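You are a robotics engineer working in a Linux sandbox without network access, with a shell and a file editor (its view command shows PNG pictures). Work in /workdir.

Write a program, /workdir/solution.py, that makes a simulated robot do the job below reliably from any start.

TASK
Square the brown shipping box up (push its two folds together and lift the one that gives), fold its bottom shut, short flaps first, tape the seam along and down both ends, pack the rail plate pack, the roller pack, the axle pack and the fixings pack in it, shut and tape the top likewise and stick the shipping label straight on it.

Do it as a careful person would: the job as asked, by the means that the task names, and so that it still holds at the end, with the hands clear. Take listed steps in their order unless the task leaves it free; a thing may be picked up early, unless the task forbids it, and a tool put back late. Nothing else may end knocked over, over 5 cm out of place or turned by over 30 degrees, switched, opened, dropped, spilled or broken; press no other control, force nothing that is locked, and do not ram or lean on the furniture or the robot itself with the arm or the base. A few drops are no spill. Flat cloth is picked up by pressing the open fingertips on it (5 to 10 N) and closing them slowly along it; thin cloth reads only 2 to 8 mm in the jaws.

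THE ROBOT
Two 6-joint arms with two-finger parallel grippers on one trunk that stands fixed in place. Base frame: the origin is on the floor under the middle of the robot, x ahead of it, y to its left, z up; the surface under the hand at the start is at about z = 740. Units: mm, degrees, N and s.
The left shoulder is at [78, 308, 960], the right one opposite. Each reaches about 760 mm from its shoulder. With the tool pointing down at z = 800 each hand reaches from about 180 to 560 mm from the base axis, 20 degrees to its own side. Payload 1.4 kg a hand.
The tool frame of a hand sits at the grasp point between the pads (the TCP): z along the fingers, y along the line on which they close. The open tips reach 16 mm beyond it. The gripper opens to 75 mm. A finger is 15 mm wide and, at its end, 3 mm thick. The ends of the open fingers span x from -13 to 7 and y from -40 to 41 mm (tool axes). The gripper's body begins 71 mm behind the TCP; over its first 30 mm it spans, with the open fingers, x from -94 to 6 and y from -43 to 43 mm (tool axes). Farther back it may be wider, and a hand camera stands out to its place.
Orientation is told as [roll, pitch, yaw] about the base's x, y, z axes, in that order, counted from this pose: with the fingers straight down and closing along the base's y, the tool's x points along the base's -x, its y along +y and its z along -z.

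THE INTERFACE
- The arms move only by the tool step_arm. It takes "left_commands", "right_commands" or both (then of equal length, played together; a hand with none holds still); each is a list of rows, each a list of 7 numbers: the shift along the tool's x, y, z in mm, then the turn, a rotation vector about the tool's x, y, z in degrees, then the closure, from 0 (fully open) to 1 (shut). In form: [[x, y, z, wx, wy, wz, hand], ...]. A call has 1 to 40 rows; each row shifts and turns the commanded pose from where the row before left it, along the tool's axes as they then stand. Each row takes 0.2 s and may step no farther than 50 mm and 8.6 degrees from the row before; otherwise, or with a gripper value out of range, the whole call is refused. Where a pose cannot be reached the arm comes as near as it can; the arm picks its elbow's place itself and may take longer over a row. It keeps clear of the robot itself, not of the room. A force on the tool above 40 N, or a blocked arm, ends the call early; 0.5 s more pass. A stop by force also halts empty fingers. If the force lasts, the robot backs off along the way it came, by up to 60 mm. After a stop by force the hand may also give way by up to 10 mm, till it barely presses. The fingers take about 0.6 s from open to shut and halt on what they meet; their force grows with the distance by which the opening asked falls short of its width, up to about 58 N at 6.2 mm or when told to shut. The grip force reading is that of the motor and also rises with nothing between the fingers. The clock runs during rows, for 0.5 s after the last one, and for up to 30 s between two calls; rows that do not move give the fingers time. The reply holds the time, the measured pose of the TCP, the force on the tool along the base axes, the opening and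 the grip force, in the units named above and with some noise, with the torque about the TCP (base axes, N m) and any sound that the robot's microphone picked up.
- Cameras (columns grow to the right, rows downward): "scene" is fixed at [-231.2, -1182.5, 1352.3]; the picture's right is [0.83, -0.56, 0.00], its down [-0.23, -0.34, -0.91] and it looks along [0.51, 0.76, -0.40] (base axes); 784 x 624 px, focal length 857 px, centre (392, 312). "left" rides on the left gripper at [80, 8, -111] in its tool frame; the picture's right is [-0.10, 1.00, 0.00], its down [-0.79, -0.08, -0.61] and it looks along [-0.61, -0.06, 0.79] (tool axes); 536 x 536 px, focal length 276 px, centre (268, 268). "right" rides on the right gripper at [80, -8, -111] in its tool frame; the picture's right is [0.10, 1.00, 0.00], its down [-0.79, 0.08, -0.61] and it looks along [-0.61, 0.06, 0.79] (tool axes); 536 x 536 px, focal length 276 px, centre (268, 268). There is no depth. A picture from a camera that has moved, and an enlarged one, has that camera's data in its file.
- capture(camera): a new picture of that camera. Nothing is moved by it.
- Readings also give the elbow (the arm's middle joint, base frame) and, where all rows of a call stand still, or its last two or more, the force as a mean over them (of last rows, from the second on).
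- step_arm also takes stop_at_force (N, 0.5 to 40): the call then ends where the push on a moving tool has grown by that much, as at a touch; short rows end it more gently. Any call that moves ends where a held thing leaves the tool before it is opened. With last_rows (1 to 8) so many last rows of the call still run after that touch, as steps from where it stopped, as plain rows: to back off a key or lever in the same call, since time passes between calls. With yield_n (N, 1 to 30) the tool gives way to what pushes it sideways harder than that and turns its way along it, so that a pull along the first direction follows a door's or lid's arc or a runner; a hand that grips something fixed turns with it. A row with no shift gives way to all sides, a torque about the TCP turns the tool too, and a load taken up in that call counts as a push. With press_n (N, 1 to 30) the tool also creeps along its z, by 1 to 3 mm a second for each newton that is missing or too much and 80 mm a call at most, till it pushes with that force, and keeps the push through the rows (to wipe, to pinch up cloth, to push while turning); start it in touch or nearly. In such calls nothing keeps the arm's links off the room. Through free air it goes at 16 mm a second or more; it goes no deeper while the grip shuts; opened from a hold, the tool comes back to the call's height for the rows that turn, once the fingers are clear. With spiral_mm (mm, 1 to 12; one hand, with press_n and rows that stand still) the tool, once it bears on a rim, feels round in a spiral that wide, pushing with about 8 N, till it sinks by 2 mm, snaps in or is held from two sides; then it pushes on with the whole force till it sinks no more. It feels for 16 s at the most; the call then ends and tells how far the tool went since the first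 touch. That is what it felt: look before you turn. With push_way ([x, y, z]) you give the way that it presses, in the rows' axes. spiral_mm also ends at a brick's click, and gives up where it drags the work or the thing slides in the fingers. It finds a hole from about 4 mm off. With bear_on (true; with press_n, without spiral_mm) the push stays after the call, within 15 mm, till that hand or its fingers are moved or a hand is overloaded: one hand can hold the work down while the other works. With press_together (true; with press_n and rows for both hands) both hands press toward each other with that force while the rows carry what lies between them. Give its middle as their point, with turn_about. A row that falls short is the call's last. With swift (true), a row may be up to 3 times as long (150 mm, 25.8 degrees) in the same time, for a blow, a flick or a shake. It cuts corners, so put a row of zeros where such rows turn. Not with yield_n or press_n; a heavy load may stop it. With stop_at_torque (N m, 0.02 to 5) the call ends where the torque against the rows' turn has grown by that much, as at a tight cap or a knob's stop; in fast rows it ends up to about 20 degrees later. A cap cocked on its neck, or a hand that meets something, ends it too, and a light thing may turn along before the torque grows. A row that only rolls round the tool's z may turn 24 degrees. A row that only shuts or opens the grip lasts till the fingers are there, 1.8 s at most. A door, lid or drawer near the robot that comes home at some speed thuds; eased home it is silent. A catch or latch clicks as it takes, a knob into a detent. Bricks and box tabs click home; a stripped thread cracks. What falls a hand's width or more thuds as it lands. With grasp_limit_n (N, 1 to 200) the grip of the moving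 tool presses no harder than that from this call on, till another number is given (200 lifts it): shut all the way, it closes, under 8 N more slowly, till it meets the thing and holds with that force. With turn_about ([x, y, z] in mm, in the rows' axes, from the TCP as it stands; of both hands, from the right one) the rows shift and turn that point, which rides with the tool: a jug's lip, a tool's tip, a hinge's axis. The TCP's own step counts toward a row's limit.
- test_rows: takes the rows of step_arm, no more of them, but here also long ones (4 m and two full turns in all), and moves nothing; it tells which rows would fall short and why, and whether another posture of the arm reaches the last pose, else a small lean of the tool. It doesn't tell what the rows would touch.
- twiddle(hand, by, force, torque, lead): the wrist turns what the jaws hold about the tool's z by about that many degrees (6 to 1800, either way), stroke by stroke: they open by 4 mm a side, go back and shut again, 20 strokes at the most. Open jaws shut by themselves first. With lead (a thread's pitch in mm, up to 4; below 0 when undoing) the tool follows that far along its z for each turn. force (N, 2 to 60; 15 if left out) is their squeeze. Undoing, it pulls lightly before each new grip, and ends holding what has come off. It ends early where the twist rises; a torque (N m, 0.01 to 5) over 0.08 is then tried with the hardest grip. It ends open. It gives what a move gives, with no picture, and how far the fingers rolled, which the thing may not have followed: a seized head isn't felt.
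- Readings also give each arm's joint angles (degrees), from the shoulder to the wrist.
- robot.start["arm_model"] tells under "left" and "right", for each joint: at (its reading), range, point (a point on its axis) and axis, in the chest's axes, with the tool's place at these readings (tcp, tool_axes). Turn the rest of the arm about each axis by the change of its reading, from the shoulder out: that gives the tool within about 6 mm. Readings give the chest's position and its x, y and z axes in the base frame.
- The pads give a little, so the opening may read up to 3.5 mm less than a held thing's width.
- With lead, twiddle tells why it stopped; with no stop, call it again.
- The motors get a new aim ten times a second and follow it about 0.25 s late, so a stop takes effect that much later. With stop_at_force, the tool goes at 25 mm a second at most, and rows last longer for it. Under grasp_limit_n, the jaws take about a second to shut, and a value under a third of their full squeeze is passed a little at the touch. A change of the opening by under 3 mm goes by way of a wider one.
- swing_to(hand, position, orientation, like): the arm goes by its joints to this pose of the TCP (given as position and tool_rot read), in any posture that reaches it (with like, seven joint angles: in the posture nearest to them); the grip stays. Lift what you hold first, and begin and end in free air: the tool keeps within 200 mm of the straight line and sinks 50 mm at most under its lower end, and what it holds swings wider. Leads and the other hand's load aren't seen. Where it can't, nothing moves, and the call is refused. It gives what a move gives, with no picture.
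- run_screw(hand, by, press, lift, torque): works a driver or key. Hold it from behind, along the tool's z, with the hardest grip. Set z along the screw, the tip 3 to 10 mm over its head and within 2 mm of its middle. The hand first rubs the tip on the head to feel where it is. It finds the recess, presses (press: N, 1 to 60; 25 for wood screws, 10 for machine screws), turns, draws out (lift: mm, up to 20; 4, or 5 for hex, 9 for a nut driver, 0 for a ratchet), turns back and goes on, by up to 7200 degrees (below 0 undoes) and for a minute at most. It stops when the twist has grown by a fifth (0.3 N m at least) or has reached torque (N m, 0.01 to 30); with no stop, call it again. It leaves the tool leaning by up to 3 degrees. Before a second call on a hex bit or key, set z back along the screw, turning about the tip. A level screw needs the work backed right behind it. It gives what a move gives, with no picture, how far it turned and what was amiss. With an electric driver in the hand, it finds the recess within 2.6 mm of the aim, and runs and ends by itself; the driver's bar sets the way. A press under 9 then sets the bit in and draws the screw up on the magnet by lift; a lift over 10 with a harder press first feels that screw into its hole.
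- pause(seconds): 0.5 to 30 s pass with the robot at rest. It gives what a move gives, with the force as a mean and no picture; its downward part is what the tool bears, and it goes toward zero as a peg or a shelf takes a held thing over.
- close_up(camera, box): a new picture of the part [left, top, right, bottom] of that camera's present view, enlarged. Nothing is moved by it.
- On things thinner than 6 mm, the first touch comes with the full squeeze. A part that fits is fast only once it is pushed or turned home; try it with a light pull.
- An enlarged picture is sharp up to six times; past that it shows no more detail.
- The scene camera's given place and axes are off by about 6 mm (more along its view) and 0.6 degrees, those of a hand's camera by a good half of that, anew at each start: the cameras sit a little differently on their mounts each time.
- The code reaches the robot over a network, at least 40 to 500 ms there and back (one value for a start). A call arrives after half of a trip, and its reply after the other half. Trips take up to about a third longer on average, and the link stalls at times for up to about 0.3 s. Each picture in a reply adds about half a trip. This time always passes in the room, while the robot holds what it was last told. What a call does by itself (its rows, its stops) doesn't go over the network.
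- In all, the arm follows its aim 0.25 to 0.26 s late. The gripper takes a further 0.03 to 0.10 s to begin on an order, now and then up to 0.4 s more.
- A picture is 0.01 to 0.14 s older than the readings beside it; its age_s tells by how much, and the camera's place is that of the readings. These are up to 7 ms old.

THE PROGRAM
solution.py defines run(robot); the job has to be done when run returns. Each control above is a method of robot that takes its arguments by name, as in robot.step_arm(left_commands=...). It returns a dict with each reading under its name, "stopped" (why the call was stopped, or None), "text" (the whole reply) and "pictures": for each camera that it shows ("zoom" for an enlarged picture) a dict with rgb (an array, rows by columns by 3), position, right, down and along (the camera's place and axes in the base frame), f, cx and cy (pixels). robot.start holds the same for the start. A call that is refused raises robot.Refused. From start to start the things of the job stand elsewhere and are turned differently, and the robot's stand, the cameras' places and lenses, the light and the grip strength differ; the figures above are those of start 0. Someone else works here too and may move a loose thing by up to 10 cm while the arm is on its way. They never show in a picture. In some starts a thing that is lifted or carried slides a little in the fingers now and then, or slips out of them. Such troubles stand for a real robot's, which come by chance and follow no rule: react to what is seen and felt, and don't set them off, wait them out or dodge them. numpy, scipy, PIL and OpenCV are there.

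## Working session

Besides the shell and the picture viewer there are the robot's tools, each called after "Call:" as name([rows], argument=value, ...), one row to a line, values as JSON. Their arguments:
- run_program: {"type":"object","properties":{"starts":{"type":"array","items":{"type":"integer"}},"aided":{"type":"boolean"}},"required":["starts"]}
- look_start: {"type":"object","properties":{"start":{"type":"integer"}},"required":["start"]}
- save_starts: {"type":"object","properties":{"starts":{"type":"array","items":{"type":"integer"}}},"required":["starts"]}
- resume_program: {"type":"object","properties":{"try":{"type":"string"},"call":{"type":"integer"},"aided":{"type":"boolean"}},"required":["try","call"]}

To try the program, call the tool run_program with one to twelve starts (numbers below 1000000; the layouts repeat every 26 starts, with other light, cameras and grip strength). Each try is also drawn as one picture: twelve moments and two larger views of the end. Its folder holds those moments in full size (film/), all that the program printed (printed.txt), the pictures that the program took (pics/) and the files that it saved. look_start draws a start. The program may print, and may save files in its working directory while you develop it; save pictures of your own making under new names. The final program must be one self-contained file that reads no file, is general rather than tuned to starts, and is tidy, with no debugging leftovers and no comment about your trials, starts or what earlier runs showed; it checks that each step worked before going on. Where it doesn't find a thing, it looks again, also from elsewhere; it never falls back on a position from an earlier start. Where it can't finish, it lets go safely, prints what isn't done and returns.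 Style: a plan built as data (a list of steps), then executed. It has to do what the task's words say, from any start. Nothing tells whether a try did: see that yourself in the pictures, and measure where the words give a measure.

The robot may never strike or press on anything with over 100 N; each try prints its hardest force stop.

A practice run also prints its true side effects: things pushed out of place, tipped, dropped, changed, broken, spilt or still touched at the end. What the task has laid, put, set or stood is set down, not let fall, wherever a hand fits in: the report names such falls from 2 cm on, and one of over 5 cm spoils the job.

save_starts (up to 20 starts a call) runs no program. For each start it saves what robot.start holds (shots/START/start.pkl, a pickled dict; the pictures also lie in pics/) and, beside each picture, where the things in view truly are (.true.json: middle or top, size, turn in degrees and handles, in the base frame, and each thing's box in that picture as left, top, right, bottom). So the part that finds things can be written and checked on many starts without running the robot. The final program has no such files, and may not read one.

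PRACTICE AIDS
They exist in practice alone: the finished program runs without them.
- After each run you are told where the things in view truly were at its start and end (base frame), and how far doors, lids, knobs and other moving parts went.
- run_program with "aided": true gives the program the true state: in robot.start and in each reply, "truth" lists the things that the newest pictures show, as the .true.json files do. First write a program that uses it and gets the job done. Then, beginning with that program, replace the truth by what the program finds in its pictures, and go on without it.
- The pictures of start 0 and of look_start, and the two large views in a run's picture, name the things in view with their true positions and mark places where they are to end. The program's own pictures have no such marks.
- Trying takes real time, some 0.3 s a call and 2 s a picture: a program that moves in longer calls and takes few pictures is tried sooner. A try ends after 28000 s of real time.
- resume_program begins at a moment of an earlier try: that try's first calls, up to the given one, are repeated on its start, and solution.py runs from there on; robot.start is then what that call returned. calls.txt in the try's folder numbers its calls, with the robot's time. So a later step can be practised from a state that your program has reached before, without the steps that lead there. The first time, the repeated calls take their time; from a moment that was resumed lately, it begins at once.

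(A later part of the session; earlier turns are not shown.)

Call:
run_program(starts=[28,39,42,48], aided=true)

```text
start 28: the program ran to its end; ended at 430 s after 190 calls; force stops 0; side effects: none; picture: runs/057_start28/film.png
truly, at the start (base frame, mm): rail plate pack middle [421.0, 72.0, 754.0], turned 174.0 degrees; brown shipping box inside top [385.0, -162.0, 828.0], turned -75.0 degrees; roller pack middle [397.0, 161.0, 755.0], turned 19.0 degrees; axle pack middle [502.0, 164.0, 751.0], turned 88.0 degrees; fixings pack middle [419.0, 299.0, 757.0], turned 63.0 degrees; shipping label middle [655.0, 160.0, 815.0], turned -70.0 degrees; brown shipping box left bottom flap middle [332.0, -140.0, 749.0], turned to 0.0 degrees (shut 90.0, open 0.0); brown shipping box front bottom flap middle [338.0, -175.0, 742.0], turned to 0.0 degrees (shut 90.0, open 0.0); brown shipping box left wall middle [419.0, -116.0, 749.0], turned to 2.0 degrees (shut 90.0, open 0.0); brown shipping box left top flap middle [506.0, -93.0, 749.0], turned to 0.0 degrees (shut 90.0, open 0.0); brown shipping box front top flap middle [519.0, -126.0, 742.0], turned to 0.0 degrees (shut 90.0, open 0.0); brown shipping box back bottom flap middle [382.0, -339.0, 752.0], turned to 0.0 degrees (shut 90.0, open 0.0); brown shipping box back wall middle [473.0, -314.0, 752.0], turned to 178.0 degrees (shut 90.0, open 0.0); brown shipping box right bottom flap middle [395.0, -372.0, 745.0], turned to -0.0 degrees (shut 90.0, open 0.0); brown shipping box right wall middle [482.0, -348.0, 745.0], turned to 2.0 degrees (shut 90.0, open 0.0); brown shipping box back top flap middle [563.0, -290.0, 752.0], turned to 0.0 degrees (shut 90.0, open 0.0)
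truly, at the end (base frame, mm): brown shipping box middle [331.0, -194.0, 876.0], turned -55.0 degrees; brown shipping box inside top [401.0, -143.0, 921.0], turned -55.0 degrees; red tape gun middle [453.0, -493.0, 769.0], turned 39.0 degrees; brown shipping box right wall middle [474.0, -245.0, 876.0], turned to 87.7 degrees (shut 90.0, open 0.0); brown shipping box right top flap middle [474.0, -245.0, 787.0], turned to 0.0 degrees (shut 90.0, open 0.0); brown shipping box right bottom flap middle [450.0, -209.0, 921.0], turned to 93.1 degrees (shut 90.0, open 0.0); brown shipping box front top flap middle [330.0, -194.0, 783.0], turned to -0.4 degrees (shut 90.0, open 0.0); brown shipping box left wall middle [333.0, -46.0, 876.0], turned to 87.7 degrees (shut 90.0, open 0.0); brown shipping box left bottom flap middle [356.0, -83.0, 921.0], turned to 93.4 degrees (shut 90.0, open 0.0); brown shipping box front bottom flap middle [359.0, -173.0, 953.0], turned to 53.4 degrees (shut 90.0, open 0.0); brown shipping box back bottom flap middle [447.0, -118.0, 953.0], turned to 53.4 degrees (shut 90.0, open 0.0); brown shipping box back wall middle [476.0, -98.0, 876.0], turned to 92.3 degrees (shut 90.0, open 0.0)
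truly, parts that move: brown shipping box left bottom flap turns from 90 (shut) to 0 (open) degrees: 0 at the start, 0 to 153.1 on the way, 93.4 at the end; brown shipping box front bottom flap turns from 90 (shut) to 0 (open) degrees: 0 at the start, -1.5 to 90.3 on the way, 53.4 at the end; brown shipping box left wall turns from 90 (shut) to 0 (open) degrees: 2 at the start, 2 to 133.3 on the way, 87.7 at the end; brown shipping box left top flap turns from 90 (shut) to 0 (open) degrees: 0 at the start, 0 to 0 on the way, -0 at the end; brown shipping box front top flap turns from 90 (shut) to 0 (open) degrees: 0 at the start, -5.2 to 1.3 on the way, -0.4 at the end; brown shipping box back bottom flap turns from 90 (shut) to 0 (open) degrees: 0 at the start, -1.5 to 90.4 on the way, 53.4 at the end; brown shipping box back wall turns from 90 (shut) to 0 (open) degrees: 178 at the start, 46.7 to 178 on the way, 92.3 at the end; brown shipping box right bottom flap turns from 90 (shut) to 0 (open) degrees: -0 at the start, -0 to 152.7 on the way, 93.1 at the end

start 39: the program ran to its end; ended at 450 s after 227 calls; force stops 2, the hardest at 40 N; side effects: none; picture: runs/057_start39/film.png
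truly, at the start (base frame, mm): brown shipping box middle [482.0, -98.0, 742.0], turned -105.0 degrees; rail plate pack middle [492.0, 109.0, 754.0], turned -1.0 degrees; brown shipping box inside top [439.0, -86.0, 828.0], turned -105.0 degrees; roller pack middle [410.0, 210.0, 755.0], turned -82.0 degrees; axle pack middle [549.0, 333.0, 751.0], turned 0.0 degrees; fixings pack middle [445.0, 373.0, 757.0], turned 117.0 degrees; shipping label middle [688.0, 111.0, 815.0], turned -94.0 degrees; brown shipping box front bottom flap middle [391.0, -73.0, 742.0], turned to 0.0 degrees (shut 90.0, open 0.0); brown shipping box left bottom flap middle [404.0, -40.0, 749.0], turned to 0.0 degrees (shut 90.0, open 0.0); brown shipping box back bottom flap middle [347.0, -237.0, 752.0], turned to 0.0 degrees (shut 90.0, open 0.0); brown shipping box right bottom flap middle [341.0, -272.0, 745.0], turned to -0.0 degrees (shut 90.0, open 0.0); brown shipping box left wall middle [491.0, -64.0, 749.0], turned to 2.0 degrees (shut 90.0, open 0.0); brown shipping box back wall middle [437.0, -262.0, 752.0], turned to 178.0 degrees (shut 90.0, open 0.0); brown shipping box right wall middle [428.0, -296.0, 745.0], turned to 2.0 degrees (shut 90.0, open 0.0); brown shipping box left top flap middle [578.0, -88.0, 749.0], turned to 0.0 degrees (shut 90.0, open 0.0); brown shipping box front top flap middle [572.0, -122.0, 742.0], turned to 0.0 degrees (shut 90.0, open 0.0)
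truly, at the end (base frame, mm): brown shipping box middle [356.0, -197.0, 876.0], turned -54.0 degrees; brown shipping box inside top [426.0, -145.0, 921.0], turned -54.0 degrees; shipping label middle [688.0, 111.0, 815.0], turned -94.0 degrees; red tape gun middle [713.0, -464.0, 789.0], turned 139.0 degrees; brown shipping box right wall middle [500.0, -246.0, 876.0], turned to 87.7 degrees (shut 90.0, open 0.0); brown shipping box left bottom flap middle [380.0, -85.0, 922.0], turned to 92.2 degrees (shut 90.0, open 0.0); brown shipping box left wall middle [356.0, -50.0, 876.0], turned to 87.7 degrees (shut 90.0, open 0.0); brown shipping box right bottom flap middle [476.0, -210.0, 923.0], turned to 90.8 degrees (shut 90.0, open 0.0); brown shipping box back bottom flap middle [472.0, -119.0, 953.0], turned to 53.4 degrees (shut 90.0, open 0.0); brown shipping box back wall middle [500.0, -99.0, 876.0], turned to 92.3 degrees (shut 90.0, open 0.0); brown shipping box front bottom flap middle [384.0, -176.0, 953.0], turned to 53.4 degrees (shut 90.0, open 0.0); brown shipping box right top flap middle [501.0, -246.0, 787.0], turned to -1.0 degrees (shut 90.0, open 0.0)
truly, parts that move: brown shipping box front bottom flap turns from 90 (shut) to 0 (open) degrees: 0 at the start, -0.4 to 90.3 on the way, 53.4 at the end; brown shipping box left bottom flap turns from 90 (shut) to 0 (open) degrees: 0 at the start, 0 to 151.6 on the way, 92.2 at the end; brown shipping box back bottom flap turns from 90 (shut) to 0 (open) degrees: 0 at the start, -0.1 to 90.3 on the way, 53.4 at the end; brown shipping box right bottom flap turns from 90 (shut) to 0 (open) degrees: -0 at the start, -0 to 149.6 on the way, 90.8 at the end; brown shipping box left wall turns from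 90 (shut) to 0 (open) degrees: 2 at the start, 2 to 131.4 on the way, 87.7 at the end; brown shipping box back wall turns from 90 (shut) to 0 (open) degrees: 178 at the start, 48.6 to 178 on the way, 92.3 at the end; brown shipping box right wall turns from 90 (shut) to 0 (open) degrees: 2 at the start, 2 to 131.4 on the way, 87.7 at the end; brown shipping box left top flap turns from 90 (shut) to 0 (open) degrees: 0 at the start, 0 to 0.5 on the way, 0.1 at the end

start 42: the program ran to its end; ended at 405 s after 244 calls; force stops 0; side effects: none; picture: runs/057_start42/film.png
truly, at the start (base frame, mm): rail plate pack middle [424.0, -34.0, 754.0], turned -174.0 degrees; brown shipping box inside top [377.0, -229.0, 828.0], turned -76.0 degrees; roller pack middle [506.0, 88.0, 755.0], turned -36.0 degrees; axle pack middle [391.0, 187.0, 751.0], turned 179.0 degrees; fixings pack middle [651.0, 176.0, 757.0], turned 95.0 degrees; shipping label middle [669.0, -29.0, 815.0], turned -125.0 degrees; brown shipping box left bottom flap middle [324.0, -206.0, 749.0], turned to 0.0 degrees (shut 90.0, open 0.0); brown shipping box front bottom flap middle [329.0, -241.0, 742.0], turned to 0.0 degrees (shut 90.0, open 0.0); brown shipping box left wall middle [412.0, -185.0, 749.0], turned to 2.0 degrees (shut 90.0, open 0.0); brown shipping box left top flap middle [499.0, -163.0, 749.0], turned to 0.0 degrees (shut 90.0, open 0.0); brown shipping box front top flap middle [511.0, -196.0, 742.0], turned to 0.0 degrees (shut 90.0, open 0.0); brown shipping box back bottom flap middle [370.0, -406.0, 752.0], turned to 0.0 degrees (shut 90.0, open 0.0); brown shipping box back wall middle [461.0, -384.0, 752.0], turned to 178.0 degrees (shut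 90.0, open 0.0); brown shipping box right bottom flap middle [382.0, -439.0, 745.0], turned to -0.0 degrees (shut 90.0, open 0.0); brown shipping box right wall middle [470.0, -418.0, 745.0], turned to 2.0 degrees (shut 90.0, open 0.0); brown shipping box back top flap middle [552.0, -361.0, 752.0], turned to 0.0 degrees (shut 90.0, open 0.0)
truly, at the end (base frame, mm): brown shipping box middle [338.0, -191.0, 876.0], turned -54.0 degrees; rail plate pack middle [413.0, 349.0, 754.0], turned -172.0 degrees; brown shipping box inside top [408.0, -140.0, 921.0], turned -54.0 degrees; roller pack middle [411.0, 279.0, 755.0], turned -4.0 degrees; axle pack middle [391.0, 187.0, 751.0], turned 179.0 degrees; fixings pack middle [651.0, 176.0, 757.0], turned 95.0 degrees; shipping label middle [669.0, -29.0, 815.0], turned -125.0 degrees; brown shipping box front bottom flap middle [366.0, -171.0, 953.0], turned to 53.4 degrees (shut 90.0, open 0.0); brown shipping box back bottom flap middle [455.0, -115.0, 953.0], turned to 53.4 degrees (shut 90.0, open 0.0); brown shipping box right bottom flap middle [458.0, -206.0, 922.0], turned to 91.5 degrees (shut 90.0, open 0.0); brown shipping box left bottom flap middle [363.0, -80.0, 921.0], turned to 92.8 degrees (shut 90.0, open 0.0); brown shipping box right wall middle [482.0, -242.0, 876.0], turned to 87.7 degrees (shut 90.0, open 0.0); brown shipping box left wall middle [339.0, -44.0, 876.0], turned to 87.7 degrees (shut 90.0, open 0.0); brown shipping box back wall middle [483.0, -95.0, 876.0], turned to 92.3 degrees (shut 90.0, open 0.0); brown shipping box front top flap middle [338.0, -191.0, 783.0], turned to -0.6 degrees (shut 90.0, open 0.0); brown shipping box right top flap middle [482.0, -242.0, 787.0],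 turned to -0.0 degrees (shut 90.0, open 0.0)
truly, parts that move: brown shipping box left bottom flap turns from 90 (shut) to 0 (open) degrees: 0 at the start, 0 to 152.4 on the way, 92.8 at the end; brown shipping box front bottom flap turns from 90 (shut) to 0 (open) degrees: 0 at the start, -1.5 to 90.3 on the way, 53.4 at the end; brown shipping box left wall turns from 90 (shut) to 0 (open) degrees: 2 at the start, 2 to 132.6 on the way, 87.7 at the end; brown shipping box left top flap turns from 90 (shut) to 0 (open) degrees: 0 at the start, 0 to 0 on the way, -0 at the end; brown shipping box front top flap turns from 90 (shut) to 0 (open) degrees: 0 at the start, -4.7 to 1.2 on the way, -0.6 at the end; brown shipping box back bottom flap turns from 90 (shut) to 0 (open) degrees: 0 at the start, -1.5 to 90.3 on the way, 53.4 at the end; brown shipping box back wall turns from 90 (shut) to 0 (open) degrees: 178 at the start, 47.4 to 178 on the way, 92.3 at the end; brown shipping box right bottom flap turns from 90 (shut) to 0 (open) degrees: -0 at the start, -0 to 150.5 on the way, 91.5 at the end

start 48: the program ran to its end; ended at 498 s after 283 calls; force stops 0; side effects: none; picture: runs/057_start48/film.png
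truly, at the start (base frame, mm): rail plate pack middle [376.0, -24.0, 754.0], turned -6.0 degrees; brown shipping box inside top [400.0, -215.0, 828.0], turned -90.0 degrees; roller pack middle [578.0, 153.0, 755.0], turned -130.0 degrees; axle pack middle [437.0, 210.0, 751.0], turned -28.0 degrees; fixings pack middle [311.0, 151.0, 757.0], turned -132.0 degrees; shipping label middle [620.0, 20.0, 815.0], turned -90.0 degrees; brown shipping box left bottom flap middle [355.0, -180.0, 749.0], turned to 0.0 degrees (shut 90.0, open 0.0); brown shipping box front bottom flap middle [351.0, -215.0, 742.0], turned to 0.0 degrees (shut 90.0, open 0.0); brown shipping box left wall middle [445.0, -180.0, 749.0], turned to 2.0 degrees (shut 90.0, open 0.0); brown shipping box back bottom flap middle [351.0, -385.0, 752.0], turned to 0.0 degrees (shut 90.0, open 0.0); brown shipping box back wall middle [445.0, -385.0, 752.0], turned to 178.0 degrees (shut 90.0, open 0.0); brown shipping box right bottom flap middle [355.0, -420.0, 745.0], turned to -0.0 degrees (shut 90.0, open 0.0); brown shipping box left top flap middle [535.0, -180.0, 749.0], turned to 0.0 degrees (shut 90.0, open 0.0); brown shipping box front top flap middle [539.0, -215.0, 742.0], turned to 0.0 degrees (shut 90.0, open 0.0); brown shipping box right wall middle [445.0, -420.0, 745.0], turned to 2.0 degrees (shut 90.0, open 0.0); brown shipping box back top flap middle [539.0, -385.0, 752.0], turned to 0.0 degrees (shut 90.0, open 0.0)
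truly, at the end (base frame, mm): brown shipping box middle [329.0, -186.0, 876.0], turned -55.0 degrees; rail plate pack middle [392.0, 336.0, 754.0], turned 6.0 degrees; brown shipping box inside top [400.0, -135.0, 921.0], turned -55.0 degrees; roller pack middle [350.0, 253.0, 755.0], turned 172.0 degrees; fixings pack middle [517.0, 349.0, 757.0], turned -173.0 degrees; shipping label middle [620.0, 20.0, 815.0], turned -90.0 degrees; red tape gun middle [469.0, -642.0, 769.0], turned 10.0 degrees; brown shipping box left bottom flap middle [355.0, -75.0, 920.0], turned to 94.2 degrees (shut 90.0, open 0.0); brown shipping box left wall middle [332.0, -39.0, 876.0], turned to 87.7 degrees (shut 90.0, open 0.0); brown shipping box right wall middle [473.0, -237.0, 876.0], turned to 87.7 degrees (shut 90.0, open 0.0); brown shipping box back bottom flap middle [440.0, -115.0, 927.0], turned to 90.3 degrees (shut 90.0, open 0.0); brown shipping box right bottom flap middle [449.0, -201.0, 922.0], turned to 91.3 degrees (shut 90.0, open 0.0); brown shipping box back wall middle [475.0, -90.0, 876.0], turned to 92.3 degrees (shut 90.0, open 0.0); brown shipping box right top flap middle [472.0, -238.0, 786.0], turned to -0.0 degrees (shut 90.0, open 0.0)
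truly, parts that move: brown shipping box left bottom flap turns from 90 (shut) to 0 (open) degrees: 0 at the start, 0 to 154.9 on the way, 94.2 at the end; brown shipping box front bottom flap turns from 90 (shut) to 0 (open) degrees: 0 at the start, -1.5 to 90.4 on the way, 90.2 at the end; brown shipping box left wall turns from 90 (shut) to 0 (open) degrees: 2 at the start, 2 to 132.7 on the way, 87.7 at the end; brown shipping box back bottom flap turns from 90 (shut) to 0 (open) degrees: 0 at the start, -1.5 to 90.3 on the way, 90.3 at the end; brown shipping box back wall turns from 90 (shut) to 0 (open) degrees: 178 at the start, 47.3 to 178 on the way, 92.3 at the end; brown shipping box right bottom flap turns from 90 (shut) to 0 (open) degrees: -0 at the start, -0 to 150.2 on the way, 91.3 at the end; brown shipping box left top flap turns from 90 (shut) to 0 (open) degrees: 0 at the start, 0 to 0 on the way, 0 at the end; brown shipping box front top flap turns from 90 (shut) to 0 (open) degrees: 0 at the start, -7 to 2.1 on the way, 0.2 at the end
```

```bash
cd /workdir && wc -l src/*.py && ls runs | tail
```

```text
  120 src/a_geom.py
  184 src/b_body.py
  206 src/c_rig.py
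  102 src/d_things.py
  187 src/e_sight.py
  108 src/f_eyes.py
  105 src/g_find.py
   96 src/h_look.py
  155 src/j_packs.py
  102 src/k_square.py
  117 src/l_carry.py
  130 src/m_flaps.py
  211 src/n_tape.py
  108 src/o_label.py
   92 src/z_plan.py
 2023 total
055_start2
056_start12
056_start15
056_start16
056_start23
056_start4
057_start28
057_start39
057_start42
057_start48
```

```bash
cd /workdir && for s in 28 39 42 48; do echo "=== $s"; tail -40 runs/057_start$s/log.txt; cat runs/057_start$s/printed.txt | tail -5; done
```

```text
=== 28
72   gun 16 645,-629,-10 err 1,2,0 q0.96/0.8
72   pack 16 rail 424,77,-5 err 0,0,1 q0.74/0.4
72   pack 16 roll 400,166,20 err 0,0,1 q0.55/1.5
72   pack 16 axle 506,171,85 err 1,2,-3 q0.72/1.1
72   pack 16 fixi 423,304,65 err 0,1,2 q0.62/1.4
72 == clear_work_place (113)
91   pack 2 rail 424,75,-5 err 0,-2,1 q0.95/0.6
105   in_hand  rail 0,0,0 0,0,0
114   pack 2 rail 469,352,8 err -82,-10,1 q0.53/3.0
121   pack 2 roll 400,166,20 err 0,0,1 q0.95/1.0
133   in_hand  roll 0,0,1 0,1,0
142   pack 2 roll 341,350,10 err 2,0,0 q0.86/1.2
150   pack 2 axle 503,171,88 err -3,3,0 q0.60/1.2
164   in_hand  axle -1,0,0 0,0,0
173   pack 2 axle 341,280,-4 err 2,-2,1 q0.89/1.3
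173 == square_box (280)
181   box 3 T0 453,-228,-74 s88 0,0,0,0 err 0,-1,1 q0.90/0.6 W2 b0/0/0/? t0/0/?/?
234   box 3 T0 429,-129,-74 s0 2,1,1,2 err 2,-2,0 q0.74/0.6 W90 b0/0/0/? t0/0/?/?
234 == turn_box 1 (395)
246   box 2 T0 426,-130,-73 s0 8,2,1,4 err 0,-2,0 q0.90/0.8 W90 b0/0/0/? t0/0/0/?
261   box 2 T1 358,-23,-92 s0 2,1,1,0 err -5,-3,-4 q0.26/9.8 W85 b0/0/0/0 t0/0/?/?
261 == fold_short_flaps (435)
274   box 3 T1 362,-27,-90 s11 5,1,-2,-1 err 0,-7,-1 q0.09/11.0 W85 b0/0/0/0 t0/0/?/?
298   box 3 T1 367,-25,-87 s-1 91,89,-1,-2 err 3,3,0 q0.19/2.7 W87 b100/100/-1/-1 t0/0/?/?
298 == set_box_askew (502)
312   box 2 T1 366,-31,-87 s0 91,90,-1,-1 err 2,-3,0 q0.75/0.8 W87 b100/100/-1/-1 t0/0/?/?
324   box 2 T1 400,-148,-54 s0 91,90,3,-4 err 3,1,0 q0.88/0.5 W87 b93/93/?/-1 t0/0/?/1
324 == fold_long_flaps (546)
338   box 2 T1 398,-147,-55 s0 91,90,0,-9 err 2,2,-1 q0.82/0.9 W87 b93/93/-1/-1 t0/?/?/1
395   box 2 T1 408,-138,-55 s0 91,90,54,56 err 1,2,0 q0.83/0.5 W87 b93/93/53/53 t?/?/1/0
395 == tape_seam (684)
400   gun 3 645,-628,-9 err 1,2,1 q0.82/1.5
416   gun 3 NONE q0.48/13.2 []
416   gun 3 NONE q0.46/13.2 []
424 !! Trouble: there is no free way for the right arm @tape_seam>take_gun>slide_gun>see_gun>seek>views>travel
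424 == let_go (727)
426 !! Trouble: there is no free way for the right arm @let_go>hands_clear>travel
426 == let_go (731)
429 !! Trouble: there is no free way for the right arm @let_go>hands_clear>travel
429 !! Not done: tape the bottom; turn the box over; pack the rail plate pack; pack the roller pack; pack the axle pack; pack the fixings pack; fold the top's short flaps; turn the box for shutting its top; fold the top's long flaps; tape the top; stick the label on; see that the label is straight; put the tape gun back; take the hands clear 
=== 39
145   pack 3 roll 408,210,99 err 2,0,1 q0.94/1.4
145   pack 3 axle 548,335,0 err 3,1,0 q0.61/1.7
145   pack 3 fixi 444,375,117 err 3,1,0 q0.72/1.7
145 == square_box (247)
156   box 3 T0 466,-147,-104 s45 0,-1,0,4 err 2,3,0 q0.69/0.6 W44 b0/0/0/? t0/0/0/?
204   box 3 T0 468,-96,-106 s5 2,-1,0,1 err 1,2,0 q0.76/0.7 W86 b0/0/?/? t0/0/0/?
204 == turn_box 1 (354)
215   box 2 T0 466,-101,-106 s3 -1,-1,0,-1 err -2,-3,0 q0.96/0.6 W86 b0/0/0/0 t0/0/?/?
229   box 2 T1 389,-24,-89 s0 3,-1,2,-3 err 1,-2,0 q0.24/6.0 W87 b0/0/0/0 t0/0/?/?
229 == fold_short_flaps (397)
240   box 3 T1 388,-27,-89 s-1 4,-1,6,-3 err -1,-5,0 q0.76/0.8 W87 b0/0/0/0 t0/0/?/?
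262   box 3 T1 389,-28,-90 s0 91,90,1,-4 err 0,-3,0 q0.13/4.7 W87 b92/91/0/0 t0/0/?/?
262 == set_box_askew (453)
274   box 2 T1 392,-28,-89 s0 91,91,4,-4 err 3,-2,1 q0.16/2.1 W87 b92/91/0/0 t0/0/?/?
285   box 2 T1 406,-148,-53 s1 91,90,2,-3 err 2,2,1 q0.89/0.3 W87 b92/90/?/0 t0/0/?/0
285 == fold_long_flaps (489)
298   box 2 T1 403,-149,-54 s1 91,90,-2,-2 err 0,1,0 q0.98/0.6 W87 b92/90/0/0 t0/?/?/0
347   box 2 T1 420,-139,-54 s1 91,90,54,54 err 1,1,0 q0.86/0.3 W87 b92/90/53/53 t?/?/1/0
347 == tape_seam (611)
352   gun 3 NONE q0.60/11.8 []
352   gun 3 NONE q0.65/11.9 []
360   gun 3 751,-569,-6  q0.88/1.5
384   gun 2 NONE q0.74/10.4 []
384   gun 3 NONE q0.74/10.4 []
390   gun 3 601,-434,41 err 3,1,0 q0.94/1.3
396   gun 1 602,-437,41 err 3,-2,0 q0.91/1.5
419   in_hand  gun -4,0,-1 0,-1,0
419   box 2 T1 418,-143,-54 s0 91,90,94,92 err -1,-3,-1 q0.72/0.5 W87 b92/90/90/90 t0/0/1/0
421 !! sound roll heard: thud
422 !! Trouble: stopped in row 1 (right hand): the held thing left the tool; the commanded pose is now the measured one @tape_seam>roll_tape_on>roll>move
422 == let_go (744)
432 == look_again (755)
432   box 3 T1 425,-145,-54 s1 91,90,94,90 err 1,2,0 q0.58/0.3 W87 b92/90/53/53 t0/-1/?/0
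432   gun 3 NONE q0.21/5.6 []
432   gun 3 NONE q0.22/5.5 []
438   gun 3 NONE q0.21/5.6 []
443   gun 6 NONE q0.17/3.8 []
450   gun 9 NONE q0.16/2.9 []
450 !! Trouble: the tape gun is not to be seen @look_again>see_gun>seek
450 !! Not done: tape the bottom; turn the box over; pack the rail plate pack; pack the roller pack; pack the axle pack; pack the fixings pack; fold the top's short flaps; turn the box for shutting its top; fold the top's long flaps; tape the top; stick the label on; see that the label is straight; put the tape gun back; take the hands clear 
=== 42
351   gun 3 NONE q0.58/9.9 []
351   gun 3 NONE q0.58/9.9 []
356   gun 3 NONE q0.60/7.3 []
361   gun 6 729,-649,24  q0.86/2.0
361   pack 3 rail 408,351,8 err -2,1,0 q0.78/1.6
361   pack 3 roll 407,280,-3 err 0,0,1 q0.73/1.2
361   pack 3 axle 388,186,177 err 1,-1,-2 q0.88/1.8
361   pack 3 fixi 651,178,96 err 3,1,1 q0.68/3.6
361 == tape_seam (652)
361   choose right -21 -265,44
361 !! Trouble: the right arm has no room for this @tape_seam>take_gun>slide_gun
361 == let_go (653)
369 == look_again (663)
369   box 3 T1 409,-141,-55 s1 90,88,55,57 err 2,2,0 q0.80/0.3 W87 b92/91/53/53 t0/0/?/0
369   gun 3 NONE q0.59/7.1 []
369   gun 3 NONE q0.59/7.2 []
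374   gun 3 729,-650,23  q0.88/2.5
374   pack 3 rail 408,351,8 err -2,1,0 q0.78/1.6
374   pack 3 roll 408,280,-3 err 0,0,1 q0.73/1.2
374   pack 3 axle 389,186,178 err 1,-2,-1 q0.88/1.8
374   pack 3 NONE q0.32/5.4 ['fixings']
374   pack 3 NONE q0.32/5.1 ['fixings']
380   pack 3 NONE q0.32/5.1 ['fixings']
385   pack 6 fixi 650,177,95 err 2,0,0 q0.68/2.1
385 == tape_seam (698)
385   choose right -20 -265,44
385 !! Trouble: the right arm has no room for this @tape_seam>take_gun>slide_gun
385 == let_go (698)
392 == look_again (706)
392   box 3 T1 410,-140,-55 s1 90,88,55,56 err 2,2,-1 q0.85/0.4 W87 b92/91/53/53 t0/0/?/0
392   gun 3 NONE q0.58/7.4 []
392   gun 3 NONE q0.58/7.4 []
396   gun 3 NONE q0.58/7.3 []
402   gun 6 729,-649,24  q0.84/2.0
402   pack 3 rail 408,351,8 err -2,2,0 q0.78/1.6
402   pack 3 roll 407,280,-3 err -1,1,1 q0.72/1.2
402   pack 3 axle 388,186,178 err 0,-1,-1 q0.84/1.8
402   pack 3 NONE q0.32/5.2 ['fixings']
402   pack 3 fixi 647,177,93 err 0,1,-2 q0.70/2.5
402 !! Not done: tape the bottom; turn the box over; pack the rail plate pack; pack the roller pack; pack the axle pack; pack the fixings pack; fold the top's short flaps; turn the box for shutting its top; fold the top's long flaps; tape the top; stick the label on; see that the label is straight; put the tape gun back; take the hands clear 
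=== 48
151   in_hand  fixi -1,0,-1 0,0,0
158   pack 3 fixi 485,346,5 err -27,-3,-2 q0.44/3.2
158 == square_box (271)
166   box 3 T0 440,-301,-90 s88 0,0,0,0 err 0,-1,0 q0.96/0.5 W2 b0/0/0/? t0/0/0/?
217   box 3 T0 438,-215,-90 s3 3,0,0,4 err 2,-2,0 q0.86/0.6 W88 b0/0/?/? t0/0/0/?
217 == turn_box 1 (379)
228   box 2 T0 438,-215,-90 s0 3,3,-1,3 err 2,-2,0 q0.82/1.3 W88 b0/0/0/0 t0/0/0/?
241   box 2 T1 364,-24,-87 s5 -4,1,2,2 err 4,-1,0 q0.20/8.6 W83 b0/0/0/0 t0/0/?/?
241 == fold_short_flaps (412)
252   box 3 T1 363,-23,-87 s4 5,-2,3,0 err 4,0,0 q0.70/0.5 W83 b0/0/0/0 t0/0/?/?
274   box 3 T1 366,-24,-87 s0 90,90,-1,-3 err 4,0,0 q0.71/0.4 W87 b98/98/-1/-1 t0/0/?/?
274 == set_box_askew (473)
285   box 2 T1 368,-26,-88 s1 90,89,3,-4 err 6,-2,-1 q0.92/0.6 W87 b98/98/-1/-1 t0/0/?/?
295   box 2 T1 386,-146,-55 s1 90,89,1,-5 err 4,2,0 q0.90/0.3 W87 b94/91/?/-1 t0/0/?/0
295 == fold_long_flaps (509)
308   box 2 T1 384,-148,-54 s2 90,89,1,-4 err 1,0,0 q0.82/0.6 W87 b94/91/-1/-1 t0/?/?/0
358   box 2 T1 400,-139,-56 s1 90,89,55,57 err 3,0,-1 q0.74/0.4 W87 b94/91/53/53 t?/?/5/0
358 == tape_seam (636)
363   gun 2 612,-668,10 err 1,0,0 q0.86/1.5
386   in_hand  gun -4,0,-1 0,2,0
386   box 2 T1 397,-140,-55 s1 90,89,94,94 err 0,-2,0 q0.13/12.7 W87 b94/91/90/90 t0/?/5/?
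453   gun 2 614,-669,10 err 3,0,0 q0.96/1.4
453   box 2 T1 401,-138,-55 s1 90,89,92,94 err 3,0,0 q0.94/0.3 W87 b94/91/90/90 t0/?/6/?
453   taped 0 False
453   taped 3 False
464   taped 3 False
468   taped 6 False
474   taped 9 False
474 !! Trouble: the tape does not run along the whole seam and down both ends @tape_seam
474 == let_go (845)
481 == look_again (851)
481   box 3 T1 401,-136,-57 s0 90,89,92,95 err 3,2,-2 q0.63/0.5 W87 b94/91/90/90 t?/0/?/0
481   gun 3 609,-667,9 err -1,4,-1 q0.79/1.5
481   pack 3 NONE q0.59/14.9 ['rail plate']
481   pack 3 NONE q0.59/14.9 ['rail plate']
487   pack 3 NONE q0.59/14.9 ['rail plate']
492   pack 6 NONE q0.45/4.1 ['rail plate']
498   pack 9 NONE q0.48/9.4 ['rail plate']
498 !! Trouble: the rail plate pack is not to be seen @look_again>see_pack>seek
498 !! Not done: tape the bottom; turn the box over; pack the rail plate pack; pack the roller pack; pack the axle pack; pack the fixings pack; fold the top's short flaps; turn the box for shutting its top; fold the top's long flaps; tape the top; stick the label on; see that the label is straight; put the tape gun back; take the hands clear 
```

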